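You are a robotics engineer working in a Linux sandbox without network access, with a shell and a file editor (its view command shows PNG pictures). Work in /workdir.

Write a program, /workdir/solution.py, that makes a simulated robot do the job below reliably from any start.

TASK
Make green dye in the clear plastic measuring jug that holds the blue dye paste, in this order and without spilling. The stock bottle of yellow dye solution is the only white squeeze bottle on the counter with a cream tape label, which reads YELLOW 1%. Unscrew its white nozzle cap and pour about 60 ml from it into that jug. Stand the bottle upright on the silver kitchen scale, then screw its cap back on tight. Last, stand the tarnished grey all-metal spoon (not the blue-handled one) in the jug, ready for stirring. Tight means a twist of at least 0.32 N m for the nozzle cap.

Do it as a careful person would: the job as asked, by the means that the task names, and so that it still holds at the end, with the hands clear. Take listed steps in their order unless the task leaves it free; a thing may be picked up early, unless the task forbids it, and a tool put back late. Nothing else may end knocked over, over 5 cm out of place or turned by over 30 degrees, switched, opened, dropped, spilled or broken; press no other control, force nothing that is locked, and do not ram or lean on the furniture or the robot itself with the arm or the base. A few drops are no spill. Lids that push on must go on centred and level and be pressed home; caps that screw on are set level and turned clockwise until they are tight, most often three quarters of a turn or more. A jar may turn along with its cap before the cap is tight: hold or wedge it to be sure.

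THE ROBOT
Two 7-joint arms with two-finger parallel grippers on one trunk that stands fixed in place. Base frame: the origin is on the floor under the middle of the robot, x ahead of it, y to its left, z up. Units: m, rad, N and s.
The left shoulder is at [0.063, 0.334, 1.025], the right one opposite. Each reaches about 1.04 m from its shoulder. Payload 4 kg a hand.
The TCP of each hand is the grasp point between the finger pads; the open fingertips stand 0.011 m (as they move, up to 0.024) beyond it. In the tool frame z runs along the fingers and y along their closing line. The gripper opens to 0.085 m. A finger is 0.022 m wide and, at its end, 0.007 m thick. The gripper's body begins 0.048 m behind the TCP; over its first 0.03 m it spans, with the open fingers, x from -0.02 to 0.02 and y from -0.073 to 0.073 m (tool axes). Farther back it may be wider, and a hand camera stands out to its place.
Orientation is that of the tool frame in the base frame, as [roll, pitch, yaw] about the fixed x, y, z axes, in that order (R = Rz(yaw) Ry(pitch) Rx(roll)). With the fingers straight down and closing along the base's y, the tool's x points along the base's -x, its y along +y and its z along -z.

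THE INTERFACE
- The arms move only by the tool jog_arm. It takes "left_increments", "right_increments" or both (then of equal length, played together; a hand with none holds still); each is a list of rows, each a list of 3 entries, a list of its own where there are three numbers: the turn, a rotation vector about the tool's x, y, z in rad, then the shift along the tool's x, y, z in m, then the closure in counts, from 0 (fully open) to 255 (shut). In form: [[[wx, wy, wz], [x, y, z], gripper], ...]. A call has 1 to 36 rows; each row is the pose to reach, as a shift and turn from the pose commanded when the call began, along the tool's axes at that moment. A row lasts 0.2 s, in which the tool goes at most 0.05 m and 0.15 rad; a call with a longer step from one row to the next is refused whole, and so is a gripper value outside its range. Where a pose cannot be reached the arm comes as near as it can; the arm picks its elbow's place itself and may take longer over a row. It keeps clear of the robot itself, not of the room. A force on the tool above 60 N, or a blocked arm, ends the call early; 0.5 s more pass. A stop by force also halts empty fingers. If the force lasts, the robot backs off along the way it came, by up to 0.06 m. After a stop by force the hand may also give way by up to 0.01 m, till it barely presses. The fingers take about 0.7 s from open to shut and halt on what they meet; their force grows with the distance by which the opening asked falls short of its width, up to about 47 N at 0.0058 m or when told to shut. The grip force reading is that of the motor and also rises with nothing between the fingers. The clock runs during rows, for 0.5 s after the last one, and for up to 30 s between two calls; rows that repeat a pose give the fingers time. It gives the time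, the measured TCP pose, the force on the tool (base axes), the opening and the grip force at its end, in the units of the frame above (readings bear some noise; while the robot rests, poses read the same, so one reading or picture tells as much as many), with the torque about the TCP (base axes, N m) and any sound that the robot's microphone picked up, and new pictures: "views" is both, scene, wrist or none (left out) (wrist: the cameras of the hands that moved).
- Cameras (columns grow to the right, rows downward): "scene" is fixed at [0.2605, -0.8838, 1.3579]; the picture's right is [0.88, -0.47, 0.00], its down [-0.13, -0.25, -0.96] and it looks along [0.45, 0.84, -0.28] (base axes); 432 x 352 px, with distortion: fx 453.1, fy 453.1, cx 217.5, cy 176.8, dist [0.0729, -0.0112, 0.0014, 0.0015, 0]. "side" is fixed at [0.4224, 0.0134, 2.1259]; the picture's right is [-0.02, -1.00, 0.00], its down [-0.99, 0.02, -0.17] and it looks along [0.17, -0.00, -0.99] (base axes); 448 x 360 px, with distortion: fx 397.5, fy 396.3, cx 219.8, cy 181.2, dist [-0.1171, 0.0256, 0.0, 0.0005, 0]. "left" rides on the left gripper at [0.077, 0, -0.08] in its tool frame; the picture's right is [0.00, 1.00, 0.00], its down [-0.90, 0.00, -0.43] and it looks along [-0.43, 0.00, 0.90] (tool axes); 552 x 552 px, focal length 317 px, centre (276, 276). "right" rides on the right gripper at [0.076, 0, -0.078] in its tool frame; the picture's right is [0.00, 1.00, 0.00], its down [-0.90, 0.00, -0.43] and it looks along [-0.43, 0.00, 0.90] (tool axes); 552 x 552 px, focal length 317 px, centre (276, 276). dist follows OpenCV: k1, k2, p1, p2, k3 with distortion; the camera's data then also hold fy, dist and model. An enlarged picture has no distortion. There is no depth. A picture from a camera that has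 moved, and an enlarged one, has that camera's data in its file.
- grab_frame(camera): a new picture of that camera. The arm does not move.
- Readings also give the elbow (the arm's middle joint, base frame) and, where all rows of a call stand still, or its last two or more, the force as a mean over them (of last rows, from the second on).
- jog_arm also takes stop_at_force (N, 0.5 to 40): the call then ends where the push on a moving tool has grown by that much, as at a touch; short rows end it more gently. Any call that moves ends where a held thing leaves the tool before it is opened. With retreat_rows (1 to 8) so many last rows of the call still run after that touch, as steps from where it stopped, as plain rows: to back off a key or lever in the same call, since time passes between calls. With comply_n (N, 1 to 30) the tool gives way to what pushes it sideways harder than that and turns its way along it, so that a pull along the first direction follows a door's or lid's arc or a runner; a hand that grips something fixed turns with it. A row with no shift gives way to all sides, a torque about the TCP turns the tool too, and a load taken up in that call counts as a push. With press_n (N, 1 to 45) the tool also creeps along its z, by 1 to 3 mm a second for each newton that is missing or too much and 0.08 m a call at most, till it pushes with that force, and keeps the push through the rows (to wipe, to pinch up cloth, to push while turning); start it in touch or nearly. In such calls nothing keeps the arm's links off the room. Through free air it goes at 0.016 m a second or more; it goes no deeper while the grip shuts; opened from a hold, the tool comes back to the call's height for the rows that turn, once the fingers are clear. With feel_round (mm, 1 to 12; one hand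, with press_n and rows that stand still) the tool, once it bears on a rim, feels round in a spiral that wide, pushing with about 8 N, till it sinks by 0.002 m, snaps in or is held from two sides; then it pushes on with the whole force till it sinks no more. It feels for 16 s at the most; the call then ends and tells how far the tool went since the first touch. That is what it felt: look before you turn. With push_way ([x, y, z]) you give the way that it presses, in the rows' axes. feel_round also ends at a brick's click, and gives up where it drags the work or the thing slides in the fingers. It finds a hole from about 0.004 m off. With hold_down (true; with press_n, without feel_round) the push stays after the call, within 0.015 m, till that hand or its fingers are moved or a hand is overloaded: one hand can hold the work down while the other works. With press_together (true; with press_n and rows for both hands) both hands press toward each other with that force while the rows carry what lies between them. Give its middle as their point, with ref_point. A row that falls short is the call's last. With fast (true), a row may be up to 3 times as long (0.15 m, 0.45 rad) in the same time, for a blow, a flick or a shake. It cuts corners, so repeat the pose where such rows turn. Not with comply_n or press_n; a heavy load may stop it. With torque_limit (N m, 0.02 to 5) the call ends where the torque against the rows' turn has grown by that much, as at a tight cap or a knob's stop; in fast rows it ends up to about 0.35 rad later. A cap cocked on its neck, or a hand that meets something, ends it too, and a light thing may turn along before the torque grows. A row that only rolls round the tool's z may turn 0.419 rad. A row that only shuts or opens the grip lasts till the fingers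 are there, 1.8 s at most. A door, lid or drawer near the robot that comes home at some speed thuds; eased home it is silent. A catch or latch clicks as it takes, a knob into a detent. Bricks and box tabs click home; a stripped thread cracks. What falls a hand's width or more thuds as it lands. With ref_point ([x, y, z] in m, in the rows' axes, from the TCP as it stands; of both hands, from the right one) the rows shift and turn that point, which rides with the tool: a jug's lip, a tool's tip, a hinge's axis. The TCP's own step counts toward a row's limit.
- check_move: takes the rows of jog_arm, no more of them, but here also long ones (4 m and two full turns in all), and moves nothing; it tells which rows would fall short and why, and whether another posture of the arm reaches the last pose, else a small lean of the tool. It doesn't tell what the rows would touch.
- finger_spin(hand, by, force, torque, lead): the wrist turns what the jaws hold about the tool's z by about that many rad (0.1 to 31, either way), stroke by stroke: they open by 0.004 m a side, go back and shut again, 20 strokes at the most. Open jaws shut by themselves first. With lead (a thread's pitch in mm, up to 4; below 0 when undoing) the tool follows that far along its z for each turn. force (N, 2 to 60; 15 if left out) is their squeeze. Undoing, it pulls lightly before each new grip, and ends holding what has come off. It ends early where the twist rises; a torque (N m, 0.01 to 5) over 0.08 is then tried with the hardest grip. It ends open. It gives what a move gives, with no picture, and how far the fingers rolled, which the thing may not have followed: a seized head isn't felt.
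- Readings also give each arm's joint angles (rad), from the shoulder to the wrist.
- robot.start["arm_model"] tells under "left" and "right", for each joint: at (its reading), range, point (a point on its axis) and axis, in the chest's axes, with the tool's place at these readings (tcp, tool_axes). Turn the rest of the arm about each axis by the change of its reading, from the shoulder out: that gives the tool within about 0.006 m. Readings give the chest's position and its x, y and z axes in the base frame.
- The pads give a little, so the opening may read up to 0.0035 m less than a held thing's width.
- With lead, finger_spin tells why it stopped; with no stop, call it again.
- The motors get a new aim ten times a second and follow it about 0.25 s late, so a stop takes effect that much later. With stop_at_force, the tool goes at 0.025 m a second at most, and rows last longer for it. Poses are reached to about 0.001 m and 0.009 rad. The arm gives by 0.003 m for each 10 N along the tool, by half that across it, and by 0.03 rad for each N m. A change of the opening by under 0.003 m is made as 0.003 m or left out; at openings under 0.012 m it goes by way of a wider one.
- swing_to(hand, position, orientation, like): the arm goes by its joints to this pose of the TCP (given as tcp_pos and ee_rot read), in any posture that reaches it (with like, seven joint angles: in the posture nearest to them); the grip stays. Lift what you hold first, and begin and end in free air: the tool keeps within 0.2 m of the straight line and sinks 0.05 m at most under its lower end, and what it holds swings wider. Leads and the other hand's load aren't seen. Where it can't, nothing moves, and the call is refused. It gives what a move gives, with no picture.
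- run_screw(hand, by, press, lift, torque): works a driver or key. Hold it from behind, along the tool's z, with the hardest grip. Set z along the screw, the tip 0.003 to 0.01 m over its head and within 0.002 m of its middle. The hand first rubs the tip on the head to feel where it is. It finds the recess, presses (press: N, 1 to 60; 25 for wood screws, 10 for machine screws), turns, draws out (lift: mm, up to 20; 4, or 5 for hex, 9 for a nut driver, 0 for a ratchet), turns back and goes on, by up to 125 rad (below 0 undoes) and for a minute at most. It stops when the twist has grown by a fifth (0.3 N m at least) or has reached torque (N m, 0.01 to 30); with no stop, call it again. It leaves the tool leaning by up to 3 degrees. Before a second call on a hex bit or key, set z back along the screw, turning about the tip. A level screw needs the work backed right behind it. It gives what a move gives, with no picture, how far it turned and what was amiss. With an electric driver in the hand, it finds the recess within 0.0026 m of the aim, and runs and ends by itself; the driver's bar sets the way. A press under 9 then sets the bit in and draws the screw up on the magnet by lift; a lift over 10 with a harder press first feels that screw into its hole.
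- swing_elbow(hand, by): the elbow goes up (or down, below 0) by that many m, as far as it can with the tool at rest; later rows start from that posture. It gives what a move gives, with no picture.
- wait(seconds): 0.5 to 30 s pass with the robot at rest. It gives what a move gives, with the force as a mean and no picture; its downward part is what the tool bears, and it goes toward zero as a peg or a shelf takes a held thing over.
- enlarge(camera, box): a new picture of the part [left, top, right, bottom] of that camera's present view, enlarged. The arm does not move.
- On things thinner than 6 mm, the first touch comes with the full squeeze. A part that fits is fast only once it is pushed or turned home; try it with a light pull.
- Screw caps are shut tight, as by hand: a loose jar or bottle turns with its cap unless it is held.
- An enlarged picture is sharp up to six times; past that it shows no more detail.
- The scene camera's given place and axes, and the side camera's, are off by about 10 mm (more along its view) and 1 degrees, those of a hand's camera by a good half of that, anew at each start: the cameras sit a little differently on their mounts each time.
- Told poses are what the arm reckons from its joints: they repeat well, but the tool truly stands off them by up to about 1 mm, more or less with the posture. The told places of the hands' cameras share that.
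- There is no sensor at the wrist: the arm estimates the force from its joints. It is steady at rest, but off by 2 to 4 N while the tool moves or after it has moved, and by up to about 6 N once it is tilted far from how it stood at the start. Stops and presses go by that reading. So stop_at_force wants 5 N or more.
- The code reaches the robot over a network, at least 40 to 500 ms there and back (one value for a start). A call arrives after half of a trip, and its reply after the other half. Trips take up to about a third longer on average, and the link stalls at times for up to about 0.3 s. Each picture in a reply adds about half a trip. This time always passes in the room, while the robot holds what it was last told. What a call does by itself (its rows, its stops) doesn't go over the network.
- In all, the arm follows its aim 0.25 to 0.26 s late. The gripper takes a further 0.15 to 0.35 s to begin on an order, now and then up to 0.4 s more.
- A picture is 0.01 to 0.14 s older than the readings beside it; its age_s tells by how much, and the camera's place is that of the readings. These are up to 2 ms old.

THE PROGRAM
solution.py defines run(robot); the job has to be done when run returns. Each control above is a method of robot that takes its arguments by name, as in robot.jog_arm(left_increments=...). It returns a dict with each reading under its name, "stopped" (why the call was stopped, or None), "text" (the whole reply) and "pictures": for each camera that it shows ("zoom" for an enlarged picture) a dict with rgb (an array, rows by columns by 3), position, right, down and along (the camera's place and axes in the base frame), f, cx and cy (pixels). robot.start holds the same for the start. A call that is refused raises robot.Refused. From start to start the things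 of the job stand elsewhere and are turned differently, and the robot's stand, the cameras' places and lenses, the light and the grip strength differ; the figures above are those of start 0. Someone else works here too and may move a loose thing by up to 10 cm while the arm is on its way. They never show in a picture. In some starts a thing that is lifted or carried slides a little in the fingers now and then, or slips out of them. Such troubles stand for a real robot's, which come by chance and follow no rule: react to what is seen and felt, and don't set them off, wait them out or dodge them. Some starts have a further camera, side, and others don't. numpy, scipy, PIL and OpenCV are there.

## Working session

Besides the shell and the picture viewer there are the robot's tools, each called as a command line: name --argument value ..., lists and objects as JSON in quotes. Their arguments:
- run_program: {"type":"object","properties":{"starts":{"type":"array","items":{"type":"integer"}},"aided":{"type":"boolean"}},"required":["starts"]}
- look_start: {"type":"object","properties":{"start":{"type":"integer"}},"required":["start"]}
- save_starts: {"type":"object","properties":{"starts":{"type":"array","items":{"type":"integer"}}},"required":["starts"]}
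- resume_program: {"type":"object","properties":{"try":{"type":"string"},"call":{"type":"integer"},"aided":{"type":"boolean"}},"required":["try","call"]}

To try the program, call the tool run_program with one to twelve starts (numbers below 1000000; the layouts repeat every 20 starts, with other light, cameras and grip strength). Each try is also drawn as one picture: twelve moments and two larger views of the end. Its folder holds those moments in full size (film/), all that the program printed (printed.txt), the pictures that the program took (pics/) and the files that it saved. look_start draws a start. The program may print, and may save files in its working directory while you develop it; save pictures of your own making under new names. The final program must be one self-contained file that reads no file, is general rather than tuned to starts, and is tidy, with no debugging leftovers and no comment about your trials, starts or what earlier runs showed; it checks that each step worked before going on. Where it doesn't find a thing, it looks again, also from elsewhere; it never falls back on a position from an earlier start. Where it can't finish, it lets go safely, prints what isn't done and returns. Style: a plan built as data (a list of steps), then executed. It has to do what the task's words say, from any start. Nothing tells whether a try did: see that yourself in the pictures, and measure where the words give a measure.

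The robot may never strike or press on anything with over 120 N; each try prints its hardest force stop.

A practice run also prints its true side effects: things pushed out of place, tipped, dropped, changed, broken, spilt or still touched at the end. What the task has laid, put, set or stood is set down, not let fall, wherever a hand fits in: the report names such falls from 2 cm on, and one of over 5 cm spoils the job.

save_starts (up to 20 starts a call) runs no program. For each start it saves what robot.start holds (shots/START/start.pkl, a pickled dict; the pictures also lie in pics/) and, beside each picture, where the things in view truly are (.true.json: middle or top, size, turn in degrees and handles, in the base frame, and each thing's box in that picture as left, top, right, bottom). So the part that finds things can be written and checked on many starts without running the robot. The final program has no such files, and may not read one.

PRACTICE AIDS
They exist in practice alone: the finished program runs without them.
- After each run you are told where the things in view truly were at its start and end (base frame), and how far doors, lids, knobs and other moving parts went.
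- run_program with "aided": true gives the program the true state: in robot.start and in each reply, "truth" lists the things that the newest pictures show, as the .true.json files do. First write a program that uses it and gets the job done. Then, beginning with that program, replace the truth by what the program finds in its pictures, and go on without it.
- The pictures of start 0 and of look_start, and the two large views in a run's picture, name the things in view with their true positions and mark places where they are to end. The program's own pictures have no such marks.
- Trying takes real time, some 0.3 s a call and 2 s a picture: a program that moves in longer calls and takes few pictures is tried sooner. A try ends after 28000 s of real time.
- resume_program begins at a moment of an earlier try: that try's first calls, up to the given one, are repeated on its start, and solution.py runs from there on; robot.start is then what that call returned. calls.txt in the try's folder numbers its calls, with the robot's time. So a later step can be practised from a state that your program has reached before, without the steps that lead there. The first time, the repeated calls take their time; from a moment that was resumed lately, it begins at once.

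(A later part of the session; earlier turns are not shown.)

```bash
cd /workdir/dev; sed -n 450,900p part2.py
```

```text
    """Pulls gently: a cap that is still on lifts the bottle and the left hand with it."""
    left, right = job.left, job.right
    gauge_cap(job)
    before, height = right.aimed, left.at[2, 3]
    right.go(shifted(before, UP * 0.007), step=0.002)
    report(f"  pull lifts the left hand by {(left.at[2, 3] - height) * 1000:.1f}")
    if left.at[2, 3] - height < 0.001:
        return True
    right.go(before, step=0.003)
    return False


def bring_within_reach(job):
    """Draws the bottle nearer until the right hand can work its cap. Gives the span of the strokes."""
    left = job.left
    for _ in range(4):
        span = stroke_span(job)
        if span:
            return span
        nearer = backed(left.aimed, 0.03)
        left.travel(shifted(left.aimed, UP * 0.004), shifted(nearer, UP * 0.004), nearer, step=0.008)
        job.places["bottle"] = nearer @ BOTTLE_IN_HAND
        study_bottle(job)
    raise Trouble("the right hand cannot reach the cap")


def unscrew_cap(job):
    right, (first, last) = job.right, bring_within_reach(job)
    seat = place(job.left.thing(), UP * CAP_SEAT)
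    right.reach(backed(around_cap(seat + UP * 0.03, first), 0.08))
    right.grip = CAP_RELEASE
    right.travel(around_cap(seat + UP * 0.03, first), step=0.02)
    seen, part = fit([right.look()], CAP_FROM_ABOVE, pose(seat), [0.002, 0.002, 0, 0, 0, 0], 3.0, 0.01)
    report(f"  cap from above {((seen[:3, 3] - seat) * 1000).round(1)} {part:.2f}")
    if part > 0.4:
        seat = (seat + seen[:3, 3]) / 2
    while job.screwed > -2 * math.tau:
        grip_cap(job, seat, first)
        stroke(job, seat, last - first, LEAD)
        job.screwed -= last - first
        if job.screwed < 0 and cap_lifts_off(job):
            job.screwed, job.uncapped_at = 0.0, job.places["bottle"]
            lifted = shifted(right.aimed, UP * 0.018)
            right.travel(lifted, backed(lifted, 0.08), step=0.012)
            study_bottle(job)
            return
        right.release(CAP_RELEASE)
        stroke(job, seat, first - last, 0, pace=radians(8))
    raise Trouble("the cap does not come off")


def see_cap_gap(job):
    shot = job.left.look(hide_fingers=False)
    return cap_gap(shot, shot.pose @ job.bottle_in_view)


def find_cap_again(job):
    leave_cap(job)
    if job.left.load != "bottle" or see_cap_gap(job) is None:
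        raise Trouble("the cap has fallen")


# ---------------------------------------------------------------- pouring

DOSE = 60.0
LIP = np.array([0, -NECK_RADIUS, NECK_TOP])
POUR_PATH = np.array([    # tilt in degrees, then the lip's place beside and over the middle of the jug's rim
    [0, 0.085, 0.182], [15, 0.070, 0.165], [30, 0.055, 0.132], [45, 0.041, 0.094], [60, 0.027, 0.059],
    [72, 0.015, 0.040], [80, 0.011, 0.031], [90, 0.010, 0.024]])


def pouring(job, tilt):
    """The left tool's pose for this tilt, from the jug's left side, with the lower finger outside the rim.
    A bottle that has slid down in the fingers is held that much higher."""
    beside, over = (np.interp(math.degrees(tilt), POUR_PATH[:, 0], POUR_PATH[:, k]) for k in (1, 2))
    axes, over = turn([tilt, 0, 0]), over + max(0.0, slide(job))
    return job.left.carrying(pose(job.places["jug"][:3, 3] + [-0.010, beside, JUG_HEIGHT + over] - axes @ LIP, axes))


def tip(job, start, end, pace):
    count = math.ceil(abs(end - start) / pace) + 1
    return [pouring(job, tilt) for tilt in np.linspace(start, end, count)[1:]]


def contents(job, least, most):
    """The ml in the bottle, held upright and still; None if the level does not show."""
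    for _ in range(2):
        job.left.rest(2.0)
        volume = seen_volume(*see_held_bottle(job), least, most)
        if volume is not None:
            return volume
    return None


def pour_once(job, start, keep, lag):
    """Tips the bottle till it keeps so many ml, and rights it. Gives the tilt it reached."""
    left = job.left
    dry, final = tilt_that_keeps(start) - radians(12), tilt_that_keeps(keep) + lag
    left.play(tip(job, 0, dry, radians(4)))
    for _ in range(3):
        see_held_bottle(job)
        if not job.moved(JUG_KIND):
            break
        left.travel(shifted(left.aimed, UP * 0.07), shifted(pouring(job, dry), UP * 0.07), step=0.015)
        left.travel(pouring(job, dry), step=0.015)
    left.go(pouring(job, dry), step=0.005, spin=0.03)
    left.play(tip(job, dry, final, radians(1.2)) + [pouring(job, final)] * 18)
    reached = lean(left.thing())
    report(f"  tilt {math.degrees(final):.2f} reached {math.degrees(reached):.2f}")
    left.play(tip(job, final, dry, radians(3)) + [pouring(job, dry)] * 4 + tip(job, dry, 0, radians(4)))
    return reached


def pour_dose(job):
    left = job.left
    job.watch(SCALE_KIND)
    carry_bottle(job, pouring(job, 0) @ left.held)
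    if slide(job) > 0.012:
        raise left.slip()
    job.watch(JUG_KIND)
    if job.moved(JUG_KIND):
        carry_bottle(job, pouring(job, 0) @ left.held)
    left.travel(pouring(job, 0), step=0.02)
    job.full = job.full or contents(job, 100, 210)
    if job.full is None:
        raise Trouble("the level in the bottle cannot be seen")
    now, lag = job.full, POUR_LAG
    for _ in range(3):
        reached = pour_once(job, now, job.full - DOSE, lag)
        now = contents(job, job.full - DOSE - 20, now + 4)
        if now is None:
            print("the label hides the new level, so the dose goes by the tilt")
            job.poured = DOSE
            return
        job.poured = job.full - now
        lag = min(reached - tilt_that_keeps(now), lag + radians(2))
        report(f"  full {job.full:.1f} now {now:.1f} poured {job.poured:.1f} lag {math.degrees(lag):.2f}")
        if job.poured > DOSE - 7:
            return
    raise Trouble(f"only {job.poured:.0f} ml came out")


# ---------------------------------------------------------------- on the scale

def pan_middle(job):
    return place(job.places["scale"], [-0.008, 0, SCALE_HEIGHT])


def stand_on_scale(job):
    left = job.left
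    job.watch(SCALE_KIND)
    job.moved(SCALE_KIND)
    for _ in range(4):
        goal = upright(pan_middle(job), free_azimuth(job, pan_middle(job), radians(-40)))
        carry_bottle(job, goal)
        if not job.moved(SCALE_KIND):
            break
    left.go(left.carrying(shifted(goal, UP * 0.016)), step=0.015, spin=0.04)
    see_held_bottle(job)
    left.go(left.carrying(shifted(goal, UP * 0.004)), step=0.004, spin=0.04)
    touched = left.go(shifted(left.aimed, -UP * 0.028), step=0.0015, stop_at_force=5)
    report(f"  touched {touched} at {(left.thing()[2, 3] - goal[2, 3]) * 1000:.1f} mm")
    if not touched:
        raise left.slip()
    left.release(40)
    job.places["bottle"] = goal
    left.rest(1.5)
    stood = bottle_between_fingers(left.look(hide_fingers=False), job.bottle_outline, goal, goal)
    report(stood is not None and f"  stands {stood[:3, 3].round(4)} lean {math.degrees(lean(stood)):.1f}")
    if stood is None or lean(stood) > radians(5) or abs(stood[2, 3] - goal[2, 3]) > 0.006:
        raise Slipped("bottle")
    job.places["bottle"] = at_height(stood, goal[2, 3])
    close_on_bottle(job, bearing(goal[:3, 0]))


def set_cap_on_neck(job, azimuth):
    """Sees the cap and the neck in one picture, and lowers the cap on level. Gives the cap's seat."""
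    left, right = job.left, job.right

    def over_neck(height):
        return right.carrying(upright(seat + UP * height, azimuth))

    seat = place(left.thing(), UP * CAP_SEAT)
    right.reach(backed(over_neck(0.03), 0.08))
    for _ in range(3):
        right.travel(shifted(over_neck(0.045), -0.046 * heading(azimuth)), step=0.015)
        neck, part = fit([see_held_cap(job)], OPEN_NECK, left.thing(), [0.003, 0.003, 0, 0, 0, 0], 4.0, 0.003)
        report(f"  neck {((place(neck, UP * CAP_SEAT) - seat) * 1000).round(1)} {part:.2f}")
        if part > 0.4:
            seat = place(neck, UP * CAP_SEAT)
        right.travel(over_neck(0.045), over_neck(0.016), step=0.01)
        miss = (right.aimed[:3, 3] - right.at[:3, 3]) * [1, 1, 0]
        right.go(shifted(over_neck(0.0030), miss), step=0.002)
        report(f"  miss {(miss * 1000).round(1)} held up {((right.at - right.aimed)[:3, 3] * 1000).round(1)}")
        stroke(job, seat, -radians(45), LEAD)
        gap = see_cap_gap(job)
        report(f"  held up {((right.at - right.aimed)[:3, 3] * 1000).round(1)}")
        if gap is not None and gap < 0.0085:
            job.screwed = radians(45)
            return seat
        stroke(job, seat, radians(45), LEAD)
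        right.travel(over_neck(0.045), step=0.01)
    raise Trouble("the cap does not go onto the neck")


def twist(job):
    """The torque between the hands, from both arms' readings."""
    return (job.right.torque[2] - job.left.torque[2]) / 2


def tightening_stroke(job, seat, end):
    """Turns the cap clockwise up to this azimuth. Tells whether it has come up firmly against its seat."""
    right = job.right
    start, slack = bearing(right.aimed[:3, 2]), twist(job)
    pace = radians(6.5 if job.screwed + start - end < THREAD - radians(40) else 3)
    stopped = stroke(job, seat, end - start, LEAD, pace, torque_limit=TIGHT)
    job.screwed += start - bearing(right.at[:3, 2])
    report(f"  turned {math.degrees(job.screwed):.0f} twist {twist(job) - slack:.2f} slack {slack:.2f}")
    if stopped:
        return stroke(job, seat, -radians(12), 0, radians(1.5), torque_limit=TIGHT)
    return job.screwed > THREAD + radians(45) and twist(job) - slack > 0.45     # the bottle turns in the left hand


def cap_is_down(job):
    """Tells a cap that is home from one that has jammed on its way."""
    gap = see_cap_gap(job)
    if job.screwed > THREAD - radians(40):
        return gap is None or gap < 0.003
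    return gap is not None and gap < 0.0015


def screw_cap_on(job):
    right, (first, last) = job.right, bring_within_reach(job)
    seat = set_cap_on_neck(job, last)
    for _ in range(math.ceil((THREAD + math.tau) / (last - first)) + 1):
        if tightening_stroke(job, seat, first) and cap_is_down(job):
            leave_cap(job)
            return
        right.release(CAP_RELEASE)
        stroke(job, seat, last - bearing(right.aimed[:3, 2]), 0, pace=radians(8))
        grip_cap(job, seat + UP * 0.0005, last)
    raise Trouble("the cap does not come tight")


def let_go_of_bottle(job):
    left = job.left
    job.watch(SCALE_KIND)
    left.release(OPEN)
    left.travel(backed(left.aimed, 0.06), step=0.015)
    standing = job.still_there(BOTTLE_KIND, left.look(), 0.1)
    left.travel(shifted(backed(left.aimed, 0.02), UP * 0.16))
    if not standing:
        raise Trouble("the bottle is not seen standing on the scale")


# ---------------------------------------------------------------- the spoon

SPOON_GRIP = np.array([-0.038, 0, 0.0240])      # the TCP in the spoon's frame: on the handle's arch, tips on the counter
SPOON_TIP = np.array([0.094, 0, 0.002])
SPOON_IN_HAND = np.linalg.inv(pose(SPOON_GRIP, aim(math.pi, math.pi / 2)))
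SPOON_LEAN, SPOON_AZIMUTH = radians(31), radians(-75)
SPOON_RELEASE = 150


def over_spoon(job, height):
    return shifted(job.places["spoon"] @ np.linalg.inv(SPOON_IN_HAND), UP * height)


def clear_of_spoon(job):
    return drawn_in(over_spoon(job, 0.0))


def see_held_spoon(job):
    """Measures how the spoon sits in the left hand, with both cameras."""
    left, grip = job.left, np.array([SPOON_GRIP[0], 0, 0.005])
    shots, spread = [left.look(hide_fingers=False), job.right.look()], np.array([0.004, 0.001, 0.001, 0.05, 0.06, 0.02])
    fits = [fit_at(shots, SPOON, left.thing(), grip, spread * doubt, 4.0 * doubt ** 0.5) for doubt in (1.0, 2.5)]
    seen, part = max(fits, key=lambda pair: pair[1])
    report(f"  held spoon {((place(np.linalg.inv(left.at @ SPOON_IN_HAND) @ seen, grip) - grip) * 1000).round(1)} {np.degrees(turn_between(np.eye(4), np.linalg.inv(left.at @ SPOON_IN_HAND) @ seen)).round(1)} {fits[0][1]:.2f} {fits[1][1]:.2f} width {left.width}")
    if part > 0.4:
        left.held = np.linalg.inv(left.at) @ seen


def find_spoon_again(job):
    left = job.left
    left.load = None
    if left.grips(0.001, 0.03) and apart(left.at, over_spoon(job, 0.0)) > 0.015:
        left.go(drawn_in(left.aimed))
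        left.reach(clear_of_spoon(job))
        left.travel(over_spoon(job, 0.10))
        left.go(over_spoon(job, 0.0), step=0.004, stop_at_force=5)
    left.release(SPOON_RELEASE)
    left.go(backed(left.aimed, 0.09), drawn_in(backed(left.aimed, 0.09)))
    job.search(SPOON_KIND, job.places["spoon"][:3, 3], 0.25)


def take_spoon(job):
    left = job.left
    for attempt in range(4):
        left.reach(clear_of_spoon(job))
        left.grip = 110
        for height in (0.10, 0.03):
            left.travel(over_spoon(job, height))
            if not job.still_there(SPOON_KIND, left.look(hide_fingers=False), 0.05 + 0.07 * attempt):
                break
        else:
            left.grip = SPOON_RELEASE
            left.go(over_spoon(job, 0.012), step=0.006)
            left.go(over_spoon(job, -0.0013), step=0.003)
            left.grasp("spoon", SPOON_IN_HAND)
            left.go(over_spoon(job, 0.02), step=0.005)
            left.travel(over_spoon(job, 0.10), clear_of_spoon(job), step=0.025)
            return
        find_spoon_again(job)
    raise Trouble("the spoon could not be picked up")


def spoon_in_jug(job, height, tilt=SPOON_LEAN):
    """The spoon's frame, leaning away from the hand, with its tip this high over the counter."""
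    axes = aim(SPOON_AZIMUTH, tilt) @ SPOON_IN_HAND[:3, :3]
    tip_place = job.places["jug"][:3, 3] - heading(SPOON_AZIMUTH) * 0.027 + UP * height
    return pose(tip_place - axes @ SPOON_TIP, axes)


def stand_spoon(job):
    left = job.left
    job.watch(JUG_KIND)
    job.moved(JUG_KIND)
    left.reach(shifted(left.carrying(spoon_in_jug(job, JUG_HEIGHT + 0.05)), -0.13 * heading(SPOON_AZIMUTH)))
    for _ in range(4):
        left.travel(left.carrying(spoon_in_jug(job, JUG_HEIGHT + 0.04)), step=0.025)
        if not job.moved(JUG_KIND):
            break
    for height, step in ((0.06, 0.015), (0.015, 0.01), (0.005, 0.002)):
        see_held_spoon(job)
        left.go(left.carrying(spoon_in_jug(job, height)), step=step, spin=0.04)
    left.release(SPOON_RELEASE)
    left.travel(backed(left.aimed, 0.10), step=0.015)
    frame, part = fit([left.look(hide_fingers=False), job.right.look()], SPOON, spoon_in_jug(job, 0.004, radians(38)),
                      [0.006, 0.008, 0.006, 0.15, 0.06, 0.10], 5.0, 0.003)
    report(f"  spoon stands {place(frame, SPOON_TIP).round(3)} {frame[:3, 0].round(2)} {part:.2f}")
    if part < 0.3:
        raise Trouble("the spoon is not seen standing in the jug")


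# ---------------------------------------------------------------- letting go

def clear_hands(job):
    """Takes each hand up and to its own side. A hand that could not set its load down keeps it."""
    for arm, side in ((job.left, (0.10, 1.0)), (job.right, (-1.0, -0.25))):
        if not arm.grips(0.001, 0.07):
            arm.release(OPEN)
        high = drawn_in(arm.aimed)
        arm.go(at_height(arm.aimed, max(arm.aimed[2, 3], COUNTER + 0.22)),
               shifted(high, [0, np.clip(high[1, 3], *side) - high[1, 3], 0]))


def free_right_from_bottle(job):
    right = job.right
    if "bottle" in job.places and apart(right.at, shifted(job.places["bottle"], UP * CAP_SEAT)) < 0.03:
        leave_cap(job)


def free_left(job):
    left = job.left
    if left.load == "spoon":
        find_spoon_again(job)
    elif left.grips(0.025, 0.056) or left.at[2, 3] < COUNTER + 0.15 and abs(left.at[2, 2]) < 0.3:
        put_bottle_back(job)


def lay_cap_down(job):
    """Sets a cap that is still in the hand on the scale, or on the bottle's old place if the scale is taken."""
    right = job.right
    if right.load == "cap":
        spot = job.uncapped_at if job.places["bottle"][2, 3] > COUNTER + 0.01 else pose(pan_middle(job))
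        goal = right.carrying(shifted(spot, UP * CAP_HEIGHT))
        job.left.reach(pose([0.42, 0.35, COUNTER + 0.35], aim(0, math.pi / 2)))
        right.reach(backed(goal, 0.22))
        right.travel(backed(goal, 0.02), step=0.02)
        right.go(goal, step=0.003, stop_at_force=8)
        right.release(CAP_RELEASE)
        right.travel(backed(right.aimed, 0.22), step=0.02)


# ---------------------------------------------------------------- the plan

PLAN = [
    ("find the bottle, jug, scale and spoon", survey),
    ("take hold of the stock bottle", take_bottle),
    ("unscrew its cap", unscrew_cap),
    ("pour 60 ml into the jug", pour_dose),
    ("stand the bottle on the scale", stand_on_scale),
    ("screw its cap on tight", screw_cap_on),
    ("let go of the bottle", let_go_of_bottle),
    ("pick up the grey spoon", take_spoon),
    ("stand the spoon in the jug", stand_spoon),
    ("take the hands clear", clear_hands),
]
AFTER_A_SLIP = {
    "bottle": [("set the bottle down", put_bottle_back), ("take hold of the stock bottle", take_bottle)],
    "cap": [("look for the cap", find_cap_again), ("unscrew its cap", unscrew_cap)],
    "spoon": [("look for the spoon", find_spoon_again), ("pick up the grey spoon", take_spoon)],
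}
GIVING_UP = [free_right_from_bottle, free_left, lay_cap_down, clear_hands]
MOST_SLIPS = 6


def give_up(job, robot):
    for step in GIVING_UP:
        try:
            step(job)
        except (Trouble, robot.Refused) as trouble:
            print(f"while letting go: {trouble}")


def run(robot):
    job, steps, slips = Job(robot), list(PLAN), 0
    while steps:
        what, step = steps[0]
        print(what)
        try:
            step(job)
            steps.pop(0)
        except (Trouble, robot.Refused) as trouble:
            print(f"stopped: {trouble}")
            if not isinstance(trouble, Slipped) or slips == MOST_SLIPS:
                give_up(job, robot)
                print("not done: " + "; ".join(what for what, _ in steps))
                return
            slips, remedy = slips + 1, AFTER_A_SLIP[trouble.thing]
            steps = remedy + [entry for entry in steps if entry not in remedy]
    print(f"done, with about {job.poured:.0f} ml poured")
```

run_program --starts '[25,27,28,29,33,34,35,36,37,38,39,40]' --aided true

```text
start 25: the program ran to its end; ended at 353 s after 165 calls; force stops 0; side effects: none; picture: runs/020_start25/film.png
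truly, at the start (base frame, m): dye stock bottle middle [0.707, -0.204, 0.981], turned 115.0 degrees; plastic measuring jug middle [0.665, -0.011, 0.956], turned -149.0 degrees; kitchen scale pan top [0.748, -0.35, 0.918], turned -90.0 degrees; tarnished spoon middle [0.66, 0.378, 0.904], turned -90.0 degrees; mixing jug top [0.65, -0.02, 0.904], turned -149.0 degrees; nozzle cap middle [0.707, -0.204, 1.068], turned 115.0 degrees
truly, at the end (base frame, m): dye stock bottle middle [0.741, -0.35, 0.999], turned 93.0 degrees; plastic measuring jug middle [0.665, -0.011, 0.956], turned -149.0 degrees; kitchen scale pan top [0.748, -0.35, 0.918], turned -90.0 degrees; tarnished spoon middle [0.655, -0.041, 0.979], turned 105.0 degrees; mixing jug top [0.65, -0.02, 0.904], turned -149.0 degrees; nozzle cap middle [0.741, -0.35, 1.086], turned 132.0 degrees; blue-handled spoon middle [0.662, 0.205, 0.906], turned 73.0 degrees; ringed tablespoon measure middle [0.698, 0.044, 0.905], turned 166.0 degrees; kitchen scale tare button middle [0.644, -0.405, 0.919], slid to -0.0 (shut 0.0, open 0.002); teaspoon measure middle [0.732, 0.065, 0.902], turned 97.0 degrees; kitchen scale middle [0.73, -0.35, 0.909], turned -90.0 degrees; spoon ring middle [0.753, 0.042, 0.912], turned to -0.0 degrees (shut -40.0, open 40.0); eighth-teaspoon measure middle [0.803, 0.06, 0.903], turned to -0.0 degrees (shut -70.0, open 70.0); half-teaspoon measure middle [0.811, -0.013, 0.902], turned 40.0 degrees
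truly, parts that move: kitchen scale tare button slides from 0 (shut) to 2 (open) mm: -0 at the start, -0 to -0 on the way, -0 at the end; dial turns from 0 (shut) to 355 (open) degrees: 0 at the start, 0 to 0 on the way, 0 at the end; spoon ring turns from -40 (shut) to 40 (open) degrees: -0 at the start, -0 to -0 on the way, -0 at the end; eighth-teaspoon measure turns from -70 (shut) to 70 (open) degrees: -0 at the start, -0 to -0 on the way, -0 at the end
== done, with about 57 ml poured

start 27: the program ran to its end; ended at 377 s after 165 calls; force stops 0; side effects: none; picture: runs/020_start27/film.png
truly, at the start (base frame, m): dye stock bottle middle [0.583, -0.156, 0.981], turned -46.0 degrees; plastic measuring jug middle [0.615, -0.011, 0.956], turned -149.0 degrees; kitchen scale pan top [0.698, -0.35, 0.918], turned -90.0 degrees; tarnished spoon middle [0.61, 0.378, 0.904], turned -90.0 degrees; mixing jug top [0.6, -0.02, 0.904], turned -149.0 degrees; nozzle cap middle [0.583, -0.156, 1.068], turned -46.0 degrees; ringed tablespoon measure middle [0.648, 0.044, 0.905], turned 166.0 degrees; blue-handled spoon middle [0.612, 0.205, 0.906], turned 73.0 degrees; teaspoon measure middle [0.682, 0.065, 0.902], turned 97.0 degrees
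truly, at the end (base frame, m): dye stock bottle middle [0.688, -0.348, 0.999], turned -87.0 degrees; plastic measuring jug middle [0.615, -0.011, 0.956], turned -149.0 degrees; kitchen scale pan top [0.698, -0.35, 0.918], turned -90.0 degrees; tarnished spoon middle [0.605, -0.041, 0.979], turned 105.0 degrees; mixing jug top [0.6, -0.02, 0.904], turned -149.0 degrees; nozzle cap middle [0.688, -0.348, 1.086], turned -40.0 degrees; ringed tablespoon measure middle [0.648, 0.044, 0.905], turned 166.0 degrees; blue-handled spoon middle [0.612, 0.205, 0.906], turned 73.0 degrees; kitchen scale tare button middle [0.594, -0.405, 0.919], slid to -0.0 (shut 0.0, open 0.002); teaspoon measure middle [0.682, 0.065, 0.902], turned 97.0 degrees; spoon ring middle [0.703, 0.042, 0.912], turned to -0.0 degrees (shut -40.0, open 40.0); kitchen scale middle [0.68, -0.35, 0.909], turned -90.0 degrees; eighth-teaspoon measure middle [0.753, 0.06, 0.903], turned to -0.0 degrees (shut -70.0, open 70.0); half-teaspoon measure middle [0.761, -0.013, 0.902], turned 40.0 degrees; squeeze bottle middle [0.851, 0.181, 0.981], turned -70.0 degrees; glass measuring cup middle [0.744, 0.362, 0.943], turned -50.0 degrees
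truly, parts that move: kitchen scale tare button slides from 0 (shut) to 2 (open) mm: -0 at the start, -0 to -0 on the way, -0 at the end; dial turns from 0 (shut) to 355 (open) degrees: 0 at the start, 0 to 0 on the way, 0 at the end; spoon ring turns from -40 (shut) to 40 (open) degrees: -0 at the start, -0 to -0 on the way, -0 at the end; eighth-teaspoon measure turns from -70 (shut) to 70 (open) degrees: -0 at the start, -0 to -0 on the way, -0 at the end
== done, with about 59 ml poured

start 28: the program ran to its end; ended at 376 s after 165 calls; force stops 0; side effects: none; picture: runs/020_start28/film.png
truly, at the start (base frame, m): dye stock bottle middle [0.741, -0.2, 0.981], turned -177.0 degrees; plastic measuring jug middle [0.665, -0.011, 0.956], turned -149.0 degrees; kitchen scale pan top [0.748, -0.35, 0.918], turned -90.0 degrees; tarnished spoon middle [0.646, 0.448, 0.904], turned 80.0 degrees; mixing jug top [0.65, -0.02, 0.904], turned -149.0 degrees; blue-handled spoon middle [0.662, 0.205, 0.906], turned 73.0 degrees; nozzle cap middle [0.741, -0.2, 1.068], turned -177.0 degrees
truly, at the end (base frame, m): dye stock bottle middle [0.741, -0.354, 0.999], turned 151.0 degrees; plastic measuring jug middle [0.665, -0.011, 0.956], turned -149.0 degrees; kitchen scale pan top [0.748, -0.35, 0.918], turned -90.0 degrees; tarnished spoon middle [0.655, -0.041, 0.979], turned 104.0 degrees; mixing jug top [0.65, -0.02, 0.904], turned -149.0 degrees; nozzle cap middle [0.741, -0.354, 1.086], turned -163.0 degrees; blue-handled spoon middle [0.662, 0.205, 0.906], turned 73.0 degrees; ringed tablespoon measure middle [0.698, 0.044, 0.905], turned 166.0 degrees; kitchen scale tare button middle [0.644, -0.405, 0.919], slid to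 -0.0 (shut 0.0, open 0.002); teaspoon measure middle [0.732, 0.065, 0.902], turned 97.0 degrees; kitchen scale middle [0.73, -0.35, 0.909], turned -90.0 degrees; spoon ring middle [0.753, 0.042, 0.912], turned to -0.0 degrees (shut -40.0, open 40.0); eighth-teaspoon measure middle [0.803, 0.06, 0.903], turned to -0.0 degrees (shut -70.0, open 70.0); half-teaspoon measure middle [0.811, -0.013, 0.902], turned 40.0 degrees
truly, parts that move: dial turns from 0 (shut) to 355 (open) degrees: 0 at the start, 0 to 0 on the way, 0 at the end; kitchen scale tare button slides from 0 (shut) to 2 (open) mm: -0 at the start, -0 to -0 on the way, -0 at the end; eighth-teaspoon measure turns from -70 (shut) to 70 (open) degrees: -0 at the start, -0 to -0 on the way, -0 at the end; spoon ring turns from -40 (shut) to 40 (open) degrees: -0 at the start, -0 to -0 on the way, -0 at the end
== done, with about 58 ml poured

start 29: the program ran to its end; ended at 389 s after 165 calls; force stops 0; side effects: none; picture: runs/020_start29/film.png
truly, at the start (base frame, m): dye stock bottle middle [0.586, -0.207, 0.981], turned -16.0 degrees; plastic measuring jug middle [0.615, -0.011, 0.956], turned -149.0 degrees; kitchen scale pan top [0.698, -0.35, 0.918], turned -90.0 degrees; tarnished spoon middle [0.592, 0.442, 0.904], turned -85.0 degrees; mixing jug top [0.6, -0.02, 0.904], turned -149.0 degrees; nozzle cap middle [0.586, -0.207, 1.068], turned -16.0 degrees; blue-handled spoon middle [0.612, 0.205, 0.906], turned 73.0 degrees; ringed tablespoon measure middle [0.648, 0.044, 0.905], turned 166.0 degrees
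truly, at the end (base frame, m): dye stock bottle middle [0.688, -0.349, 0.999], turned -57.0 degrees; plastic measuring jug middle [0.614, -0.007, 0.956], turned -149.0 degrees; kitchen scale pan top [0.698, -0.35, 0.918], turned -90.0 degrees; tarnished spoon middle [0.604, -0.037, 0.979], turned 103.0 degrees; mixing jug top [0.599, -0.016, 0.904], turned -149.0 degrees; nozzle cap middle [0.688, -0.349, 1.086], turned 6.0 degrees; ringed tablespoon measure middle [0.648, 0.044, 0.905], turned 166.0 degrees; blue-handled spoon middle [0.612, 0.205, 0.906], turned 73.0 degrees; kitchen scale tare button middle [0.594, -0.405, 0.919], slid to -0.0 (shut 0.0, open 0.002); teaspoon measure middle [0.682, 0.065, 0.902], turned 97.0 degrees; kitchen scale middle [0.68, -0.35, 0.909], turned -90.0 degrees; eighth-teaspoon measure middle [0.753, 0.06, 0.903], turned to -0.0 degrees (shut -70.0, open 70.0); half-teaspoon measure middle [0.761, -0.013, 0.902], turned 40.0 degrees; squeeze bottle middle [0.851, 0.181, 0.981], turned -70.0 degrees; glass measuring cup middle [0.744, 0.362, 0.943], turned -50.0 degrees
truly, parts that move: dial turns from 0 (shut) to 355 (open) degrees: 0 at the start, 0 to 0 on the way, 0 at the end; kitchen scale tare button slides from 0 (shut) to 2 (open) mm: -0 at the start, -0 to -0 on the way, -0 at the end; spoon ring turns from -40 (shut) to 40 (open) degrees: -0 at the start, -0 to -0 on the way, -0 at the end; eighth-teaspoon measure turns from -70 (shut) to 70 (open) degrees: -0 at the start, -0 to -0 on the way, -0 at the end
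== done, with about 60 ml poured

start 33: the program ran to its end; ended at 372 s after 165 calls; force stops 0; side effects: none; picture: runs/020_start33/film.png
truly, at the start (base frame, m): dye stock bottle middle [0.722, -0.159, 0.981], turned -14.0 degrees; plastic measuring jug middle [0.615, -0.011, 0.956], turned -149.0 degrees; kitchen scale pan top [0.698, -0.35, 0.918], turned -90.0 degrees; tarnished spoon middle [0.599, 0.425, 0.904], turned -112.0 degrees; mixing jug top [0.6, -0.02, 0.904], turned -149.0 degrees; blue-handled spoon middle [0.612, 0.205, 0.906], turned 73.0 degrees; ringed tablespoon measure middle [0.648, 0.044, 0.905], turned 166.0 degrees; nozzle cap middle [0.721, -0.159, 1.068], turned -14.0 degrees
truly, at the end (base frame, m): dye stock bottle middle [0.688, -0.35, 0.999], turned -69.0 degrees; plastic measuring jug middle [0.615, -0.011, 0.956], turned -149.0 degrees; kitchen scale pan top [0.698, -0.35, 0.918], turned -90.0 degrees; tarnished spoon middle [0.607, -0.04, 0.979], turned 103.0 degrees; mixing jug top [0.6, -0.02, 0.904], turned -149.0 degrees; nozzle cap middle [0.688, -0.35, 1.086], turned -1.0 degrees; ringed tablespoon measure middle [0.648, 0.044, 0.905], turned 166.0 degrees; blue-handled spoon middle [0.612, 0.205, 0.906], turned 73.0 degrees; kitchen scale tare button middle [0.594, -0.405, 0.919], slid to -0.0 (shut 0.0, open 0.002); teaspoon measure middle [0.682, 0.065, 0.902], turned 97.0 degrees; spoon ring middle [0.703, 0.042, 0.912], turned to -0.0 degrees (shut -40.0, open 40.0); kitchen scale middle [0.68, -0.35, 0.909], turned -90.0 degrees; eighth-teaspoon measure middle [0.753, 0.06, 0.903], turned to -0.0 degrees (shut -70.0, open 70.0); half-teaspoon measure middle [0.761,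 -0.013, 0.902], turned 40.0 degrees; squeeze bottle middle [0.851, 0.181, 0.981], turned -70.0 degrees; glass measuring cup middle [0.744, 0.362, 0.943], turned -50.0 degrees
truly, parts that move: kitchen scale tare button slides from 0 (shut) to 2 (open) mm: -0 at the start, -0 to -0 on the way, -0 at the end; dial turns from 0 (shut) to 355 (open) degrees: 0 at the start, 0 to 0 on the way, 0 at the end; spoon ring turns from -40 (shut) to 40 (open) degrees: -0 at the start, -0 to -0 on the way, -0 at the end; eighth-teaspoon measure turns from -70 (shut) to 70 (open) degrees: -0 at the start, -0 to -0 on the way, -0 at the end
== done, with about 61 ml poured

start 34: the program ran to its end; ended at 335 s after 165 calls; force stops 0; side effects: none; picture: runs/020_start34/film.png
truly, at the start (base frame, m): dye stock bottle middle [0.63, -0.207, 0.981], turned -15.0 degrees; plastic measuring jug middle [0.615, -0.011, 0.956], turned -149.0 degrees; kitchen scale pan top [0.698, -0.35, 0.918], turned -90.0 degrees; tarnished spoon middle [0.594, 0.477, 0.904], turned 95.0 degrees; mixing jug top [0.6, -0.02, 0.904], turned -149.0 degrees; nozzle cap middle [0.63, -0.207, 1.068], turned -15.0 degrees; blue-handled spoon middle [0.612, 0.205, 0.906], turned 73.0 degrees; ringed tablespoon measure middle [0.648, 0.044, 0.905], turned 166.0 degrees; teaspoon measure middle [0.682, 0.065, 0.902], turned 97.0 degrees
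truly, at the end (base frame, m): dye stock bottle middle [0.688, -0.35, 0.999], turned -47.0 degrees; plastic measuring jug middle [0.615, -0.011, 0.956], turned -149.0 degrees; kitchen scale pan top [0.698, -0.35, 0.918], turned -90.0 degrees; tarnished spoon middle [0.605, -0.041, 0.979], turned 104.0 degrees; mixing jug top [0.6, -0.02, 0.904], turned -149.0 degrees; nozzle cap middle [0.688, -0.35, 1.086], turned -1.0 degrees; ringed tablespoon measure middle [0.648, 0.044, 0.905], turned 166.0 degrees; blue-handled spoon middle [0.612, 0.205, 0.906], turned 73.0 degrees; kitchen scale tare button middle [0.594, -0.405, 0.919], slid to -0.0 (shut 0.0, open 0.002); teaspoon measure middle [0.682, 0.065, 0.902], turned 97.0 degrees; spoon ring middle [0.703, 0.042, 0.912], turned to -0.0 degrees (shut -40.0, open 40.0); kitchen scale middle [0.68, -0.35, 0.909], turned -90.0 degrees; eighth-teaspoon measure middle [0.753, 0.06, 0.903], turned to -0.0 degrees (shut -70.0, open 70.0); half-teaspoon measure middle [0.761, -0.013, 0.902], turned 40.0 degrees; squeeze bottle middle [0.851, 0.181, 0.981], turned -70.0 degrees; glass measuring cup middle [0.744, 0.362, 0.943], turned -50.0 degrees
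truly, parts that move: kitchen scale tare button slides from 0 (shut) to 2 (open) mm: -0 at the start, -0 to -0 on the way, -0 at the end; dial turns from 0 (shut) to 355 (open) degrees: 0 at the start, 0 to 0 on the way, 0 at the end; spoon ring turns from -40 (shut) to 40 (open) degrees: -0 at the start, -0 to -0 on the way, -0 at the end; eighth-teaspoon measure turns from -70 (shut) to 70 (open) degrees: -0 at the start, -0 to -0 on the way, -0 at the end
== done, with about 59 ml poured

start 35: the program ran to its end; ended at 363 s after 165 calls; force stops 0; side effects: none; picture: runs/020_start35/film.png
truly, at the start (base frame, m): dye stock bottle middle [0.661, -0.188, 0.981], turned 67.0 degrees; plastic measuring jug middle [0.615, -0.011, 0.956], turned -149.0 degrees; kitchen scale pan top [0.698, -0.35, 0.918], turned -90.0 degrees; tarnished spoon middle [0.609, 0.463, 0.904], turned 97.0 degrees; mixing jug top [0.6, -0.02, 0.904], turned -149.0 degrees; ringed tablespoon measure middle [0.648, 0.044, 0.905], turned 166.0 degrees; blue-handled spoon middle [0.612, 0.205, 0.906], turned 73.0 degrees; nozzle cap middle [0.661, -0.188, 1.068], turned 67.0 degrees; teaspoon measure middle [0.682, 0.065, 0.902], turned 97.0 degrees
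truly, at the end (base frame, m): dye stock bottle middle [0.686, -0.35, 0.999], turned 31.0 degrees; plastic measuring jug middle [0.615, -0.011, 0.956], turned -149.0 degrees; kitchen scale pan top [0.698, -0.35, 0.918], turned -90.0 degrees; tarnished spoon middle [0.605, -0.041, 0.979], turned 104.0 degrees; mixing jug top [0.6, -0.02, 0.904], turned -149.0 degrees; nozzle cap middle [0.686, -0.35, 1.086], turned 79.0 degrees; ringed tablespoon measure middle [0.648, 0.044, 0.905], turned 166.0 degrees; blue-handled spoon middle [0.612, 0.205, 0.906], turned 73.0 degrees; kitchen scale tare button middle [0.594, -0.405, 0.919], slid to -0.0 (shut 0.0, open 0.002); teaspoon measure middle [0.682, 0.065, 0.902], turned 97.0 degrees; spoon ring middle [0.703, 0.042, 0.912], turned to -0.0 degrees (shut -40.0, open 40.0); kitchen scale middle [0.68, -0.35, 0.909], turned -90.0 degrees; eighth-teaspoon measure middle [0.753, 0.06, 0.903], turned to -0.0 degrees (shut -70.0, open 70.0); half-teaspoon measure middle [0.761, -0.013, 0.902], turned 40.0 degrees; squeeze bottle middle [0.851, 0.181, 0.981], turned -70.0 degrees; glass measuring cup middle [0.744, 0.362, 0.943], turned -50.0 degrees
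truly, parts that move: kitchen scale tare button slides from 0 (shut) to 2 (open) mm: -0 at the start, -0 to -0 on the way, -0 at the end; dial turns from 0 (shut) to 355 (open) degrees: 0 at the start, 0 to 0 on the way, 0 at the end; spoon ring turns from -40 (shut) to 40 (open) degrees: -0 at the start, -0 to -0 on the way, -0 at the end; eighth-teaspoon measure turns from -70 (shut) to 70 (open) degrees: -0 at the start, -0 to -0 on the way, -0 at the end
== done, with about 62 ml poured

start 36: the program ran to its end; ended at 368 s after 165 calls; force stops 0; side effects: none; picture: runs/020_start36/film.png
truly, at the start (base frame, m): dye stock bottle middle [0.665, -0.163, 0.981], turned 173.0 degrees; plastic measuring jug middle [0.665, -0.011, 0.956], turned -149.0 degrees; kitchen scale pan top [0.748, -0.35, 0.918], turned -90.0 degrees; tarnished spoon middle [0.66, 0.378, 0.904], turned -90.0 degrees; mixing jug top [0.65, -0.02, 0.904], turned -149.0 degrees; nozzle cap middle [0.665, -0.163, 1.068], turned 173.0 degrees; blue-handled spoon middle [0.662, 0.205, 0.906], turned 73.0 degrees
truly, at the end (base frame, m): dye stock bottle middle [0.74, -0.351, 0.999], turned 123.0 degrees; plastic measuring jug middle [0.665, -0.011, 0.956], turned -149.0 degrees; kitchen scale pan top [0.748, -0.35, 0.918], turned -90.0 degrees; tarnished spoon middle [0.655, -0.041, 0.979], turned 104.0 degrees; mixing jug top [0.65, -0.02, 0.904], turned -149.0 degrees; nozzle cap middle [0.74, -0.351, 1.086], turned -171.0 degrees; blue-handled spoon middle [0.662, 0.205, 0.906], turned 73.0 degrees; ringed tablespoon measure middle [0.698, 0.044, 0.905], turned 166.0 degrees; kitchen scale tare button middle [0.644, -0.405, 0.919], slid to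 -0.0 (shut 0.0, open 0.002); teaspoon measure middle [0.732, 0.065, 0.902], turned 97.0 degrees; kitchen scale middle [0.73, -0.35, 0.909], turned -90.0 degrees; spoon ring middle [0.753, 0.042, 0.912], turned to -0.0 degrees (shut -40.0, open 40.0); eighth-teaspoon measure middle [0.803, 0.06, 0.903], turned to -0.0 degrees (shut -70.0, open 70.0); half-teaspoon measure middle [0.811, -0.013, 0.902], turned 40.0 degrees
truly, parts that move: kitchen scale tare button slides from 0 (shut) to 2 (open) mm: -0 at the start, -0 to -0 on the way, -0 at the end; dial turns from 0 (shut) to 355 (open) degrees: 0 at the start, 0 to 0 on the way, 0 at the end; eighth-teaspoon measure turns from -70 (shut) to 70 (open) degrees: -0 at the start, -0 to -0 on the way, -0 at the end; spoon ring turns from -40 (shut) to 40 (open) degrees: -0 at the start, -0 to -0 on the way, -0 at the end
== done, with about 57 ml poured

start 37: the program ran to its end; ended at 374 s after 165 calls; force stops 0; side effects: none; picture: runs/020_start37/film.png
truly, at the start (base frame, m): dye stock bottle middle [0.724, -0.183, 0.981], turned 38.0 degrees; plastic measuring jug middle [0.615, -0.011, 0.956], turned -149.0 degrees; kitchen scale pan top [0.698, -0.35, 0.918], turned -90.0 degrees; tarnished spoon middle [0.622, 0.455, 0.904], turned 94.0 degrees; mixing jug top [0.6, -0.02, 0.904], turned -149.0 degrees; blue-handled spoon middle [0.612, 0.205, 0.906], turned 73.0 degrees; ringed tablespoon measure middle [0.648, 0.044, 0.905], turned 166.0 degrees; nozzle cap middle [0.723, -0.183, 1.068], turned 38.0 degrees
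truly, at the end (base frame, m): dye stock bottle middle [0.689, -0.35, 0.999], turned -3.0 degrees; plastic measuring jug middle [0.615, -0.011, 0.956], turned -149.0 degrees; kitchen scale pan top [0.698, -0.35, 0.918], turned -90.0 degrees; tarnished spoon middle [0.604, -0.041, 0.979], turned 105.0 degrees; mixing jug top [0.6, -0.02, 0.904], turned -149.0 degrees; nozzle cap middle [0.689, -0.35, 1.086], turned 52.0 degrees; ringed tablespoon measure middle [0.648, 0.044, 0.905], turned 166.0 degrees; blue-handled spoon middle [0.612, 0.205, 0.906], turned 73.0 degrees; kitchen scale tare button middle [0.594, -0.405, 0.919], slid to -0.0 (shut 0.0, open 0.002); teaspoon measure middle [0.682, 0.065, 0.902], turned 97.0 degrees; spoon ring middle [0.703, 0.042, 0.912], turned to -0.0 degrees (shut -40.0, open 40.0); kitchen scale middle [0.68, -0.35, 0.909], turned -90.0 degrees; eighth-teaspoon measure middle [0.753, 0.06, 0.903], turned to -0.0 degrees (shut -70.0, open 70.0); half-teaspoon measure middle [0.761, -0.013, 0.902], turned 40.0 degrees; squeeze bottle middle [0.851, 0.181, 0.981], turned -70.0 degrees; glass measuring cup middle [0.744, 0.362, 0.943], turned -50.0 degrees
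truly, parts that move: kitchen scale tare button slides from 0 (shut) to 2 (open) mm: -0 at the start, -0 to -0 on the way, -0 at the end; dial turns from 0 (shut) to 355 (open) degrees: 0 at the start, 0 to 0 on the way, 0 at the end; spoon ring turns from -40 (shut) to 40 (open) degrees: -0 at the start, -0 to -0 on the way, -0 at the end; eighth-teaspoon measure turns from -70 (shut) to 70 (open) degrees: -0 at the start, -0 to -0 on the way, -0 at the end
== done, with about 62 ml poured

start 38: the program ran to its end; ended at 342 s after 165 calls; force stops 0; side effects: none; picture: runs/020_start38/film.png
truly, at the start (base frame, m): dye stock bottle middle [0.668, -0.175, 0.981], turned 73.0 degrees; plastic measuring jug middle [0.615, -0.011, 0.956], turned -149.0 degrees; kitchen scale pan top [0.698, -0.35, 0.918], turned -90.0 degrees; tarnished spoon middle [0.631, 0.446, 0.904], turned -98.0 degrees; mixing jug top [0.6, -0.02, 0.904], turned -149.0 degrees; nozzle cap middle [0.668, -0.175, 1.068], turned 73.0 degrees; ringed tablespoon measure middle [0.648, 0.044, 0.905], turned 166.0 degrees; blue-handled spoon middle [0.612, 0.205, 0.906], turned 73.0 degrees; teaspoon measure middle [0.682, 0.065, 0.902], turned 97.0 degrees
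truly, at the end (base frame, m): dye stock bottle middle [0.687, -0.351, 0.999], turned 32.0 degrees; plastic measuring jug middle [0.615, -0.011, 0.956], turned -149.0 degrees; kitchen scale pan top [0.698, -0.35, 0.918], turned -90.0 degrees; tarnished spoon middle [0.605, -0.041, 0.979], turned 104.0 degrees; mixing jug top [0.6, -0.02, 0.904], turned -149.0 degrees; nozzle cap middle [0.687, -0.351, 1.086], turned 83.0 degrees; ringed tablespoon measure middle [0.648, 0.044, 0.905], turned 166.0 degrees; blue-handled spoon middle [0.612, 0.205, 0.906], turned 73.0 degrees; kitchen scale tare button middle [0.594, -0.405, 0.919], slid to -0.0 (shut 0.0, open 0.002); teaspoon measure middle [0.682, 0.065, 0.902], turned 97.0 degrees; spoon ring middle [0.703, 0.042, 0.912], turned to -0.0 degrees (shut -40.0, open 40.0); kitchen scale middle [0.68, -0.35, 0.909], turned -90.0 degrees; eighth-teaspoon measure middle [0.753, 0.06, 0.903], turned to -0.0 degrees (shut -70.0, open 70.0); half-teaspoon measure middle [0.761, -0.013, 0.902], turned 40.0 degrees; squeeze bottle middle [0.851, 0.181, 0.981], turned -70.0 degrees; glass measuring cup middle [0.744, 0.362, 0.943], turned -50.0 degrees
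truly, parts that move: kitchen scale tare button slides from 0 (shut) to 2 (open) mm: -0 at the start, -0 to -0 on the way, -0 at the end; spoon ring turns from -40 (shut) to 40 (open) degrees: -0 at the start, -0 to -0 on the way, -0 at the end; eighth-teaspoon measure turns from -70 (shut) to 70 (open) degrees: -0 at the start, -0 to -0 on the way, -0 at the end; dial turns from 0 (shut) to 355 (open) degrees: 0 at the start, 0 to 0 on the way, 0 at the end
== done, with about 56 ml poured

start 39: the program ran to its end; ended at 362 s after 165 calls; force stops 0; side effects: none; picture: runs/020_start39/film.png
truly, at the start (base frame, m): dye stock bottle middle [0.745, -0.202, 0.981], turned 91.0 degrees; plastic measuring jug middle [0.665, -0.061, 0.956], turned -149.0 degrees; kitchen scale pan top [0.748, -0.4, 0.918], turned -90.0 degrees; tarnished spoon middle [0.66, 0.328, 0.904], turned -90.0 degrees; mixing jug top [0.65, -0.07, 0.904], turned -149.0 degrees
truly, at the end (base frame, m): dye stock bottle middle [0.74, -0.4, 0.999], turned 34.0 degrees; plastic measuring jug middle [0.665, -0.061, 0.956], turned -149.0 degrees; kitchen scale pan top [0.748, -0.4, 0.918], turned -90.0 degrees; tarnished spoon middle [0.655, -0.091, 0.979], turned 105.0 degrees; mixing jug top [0.65, -0.07, 0.904], turned -149.0 degrees; nozzle cap middle [0.74, -0.4, 1.086], turned 113.0 degrees; blue-handled spoon middle [0.662, 0.155, 0.906], turned 73.0 degrees; kitchen scale tare button middle [0.644, -0.455, 0.919], slid to -0.0 (shut 0.0, open 0.002); ringed tablespoon measure middle [0.698, -0.006, 0.905], turned 166.0 degrees; teaspoon measure middle [0.732, 0.015, 0.902], turned 97.0 degrees; kitchen scale middle [0.73, -0.4, 0.909], turned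 -90.0 degrees; spoon ring middle [0.753, -0.008, 0.912], turned to -0.0 degrees (shut -40.0, open 40.0); eighth-teaspoon measure middle [0.803, 0.01, 0.903], turned to -0.0 degrees (shut -70.0, open 70.0); glass measuring cup middle [0.794, 0.312, 0.943], turned -50.0 degrees
truly, parts that move: kitchen scale tare button slides from 0 (shut) to 2 (open) mm: -0 at the start, -0 to -0 on the way, -0 at the end; dial turns from 0 (shut) to 355 (open) degrees: 0 at the start, 0 to 0 on the way, 0 at the end; eighth-teaspoon measure turns from -70 (shut) to 70 (open) degrees: -0 at the start, -0 to -0 on the way, -0 at the end; spoon ring turns from -40 (shut) to 40 (open) degrees: -0 at the start, -0 to -0 on the way, -0 at the end
== done, with about 59 ml poured

start 40: the program ran to its end; ended at 382 s after 165 calls; force stops 0; side effects: none; picture: runs/020_start40/film.png
truly, at the start (base frame, m): dye stock bottle middle [0.744, -0.221, 0.981], turned -11.0 degrees; plastic measuring jug middle [0.665, -0.011, 0.956], turned -149.0 degrees; kitchen scale pan top [0.748, -0.35, 0.918], turned -90.0 degrees; tarnished spoon middle [0.665, 0.417, 0.904], turned -87.0 degrees; mixing jug top [0.65, -0.02, 0.904], turned -149.0 degrees; blue-handled spoon middle [0.662, 0.205, 0.906], turned 73.0 degrees; nozzle cap middle [0.744, -0.221, 1.068], turned -11.0 degrees
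truly, at the end (base frame, m): dye stock bottle middle [0.742, -0.348, 0.999], turned -46.0 degrees; plastic measuring jug middle [0.665, -0.011, 0.956], turned -149.0 degrees; kitchen scale pan top [0.748, -0.35, 0.918], turned -90.0 degrees; tarnished spoon middle [0.655, -0.041, 0.979], turned 104.0 degrees; mixing jug top [0.65, -0.02, 0.904], turned -149.0 degrees; nozzle cap middle [0.742, -0.348, 1.086], turned 2.0 degrees; blue-handled spoon middle [0.662, 0.205, 0.906], turned 73.0 degrees; ringed tablespoon measure middle [0.698, 0.044, 0.905], turned 166.0 degrees; kitchen scale tare button middle [0.644, -0.405, 0.919], slid to -0.0 (shut 0.0, open 0.002); teaspoon measure middle [0.732, 0.065, 0.902], turned 97.0 degrees; kitchen scale middle [0.73, -0.35, 0.909], turned -90.0 degrees; spoon ring middle [0.753, 0.042, 0.912], turned to -0.0 degrees (shut -40.0, open 40.0); eighth-teaspoon measure middle [0.803, 0.06, 0.903], turned to -0.0 degrees (shut -70.0, open 70.0); half-teaspoon measure middle [0.811, -0.013, 0.902], turned 40.0 degrees
truly, parts that move: kitchen scale tare button slides from 0 (shut) to 2 (open) mm: -0 at the start, -0 to -0 on the way, -0 at the end; dial turns from 0 (shut) to 355 (open) degrees: 0 at the start, 0 to 0 on the way, 0 at the end; eighth-teaspoon measure turns from -70 (shut) to 70 (open) degrees: -0 at the start, -0 to -0 on the way, -0 at the end; spoon ring turns from -40 (shut) to 40 (open) degrees: -0 at the start, -0 to -0 on the way, -0 at the end
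== done, with about 61 ml poured
```

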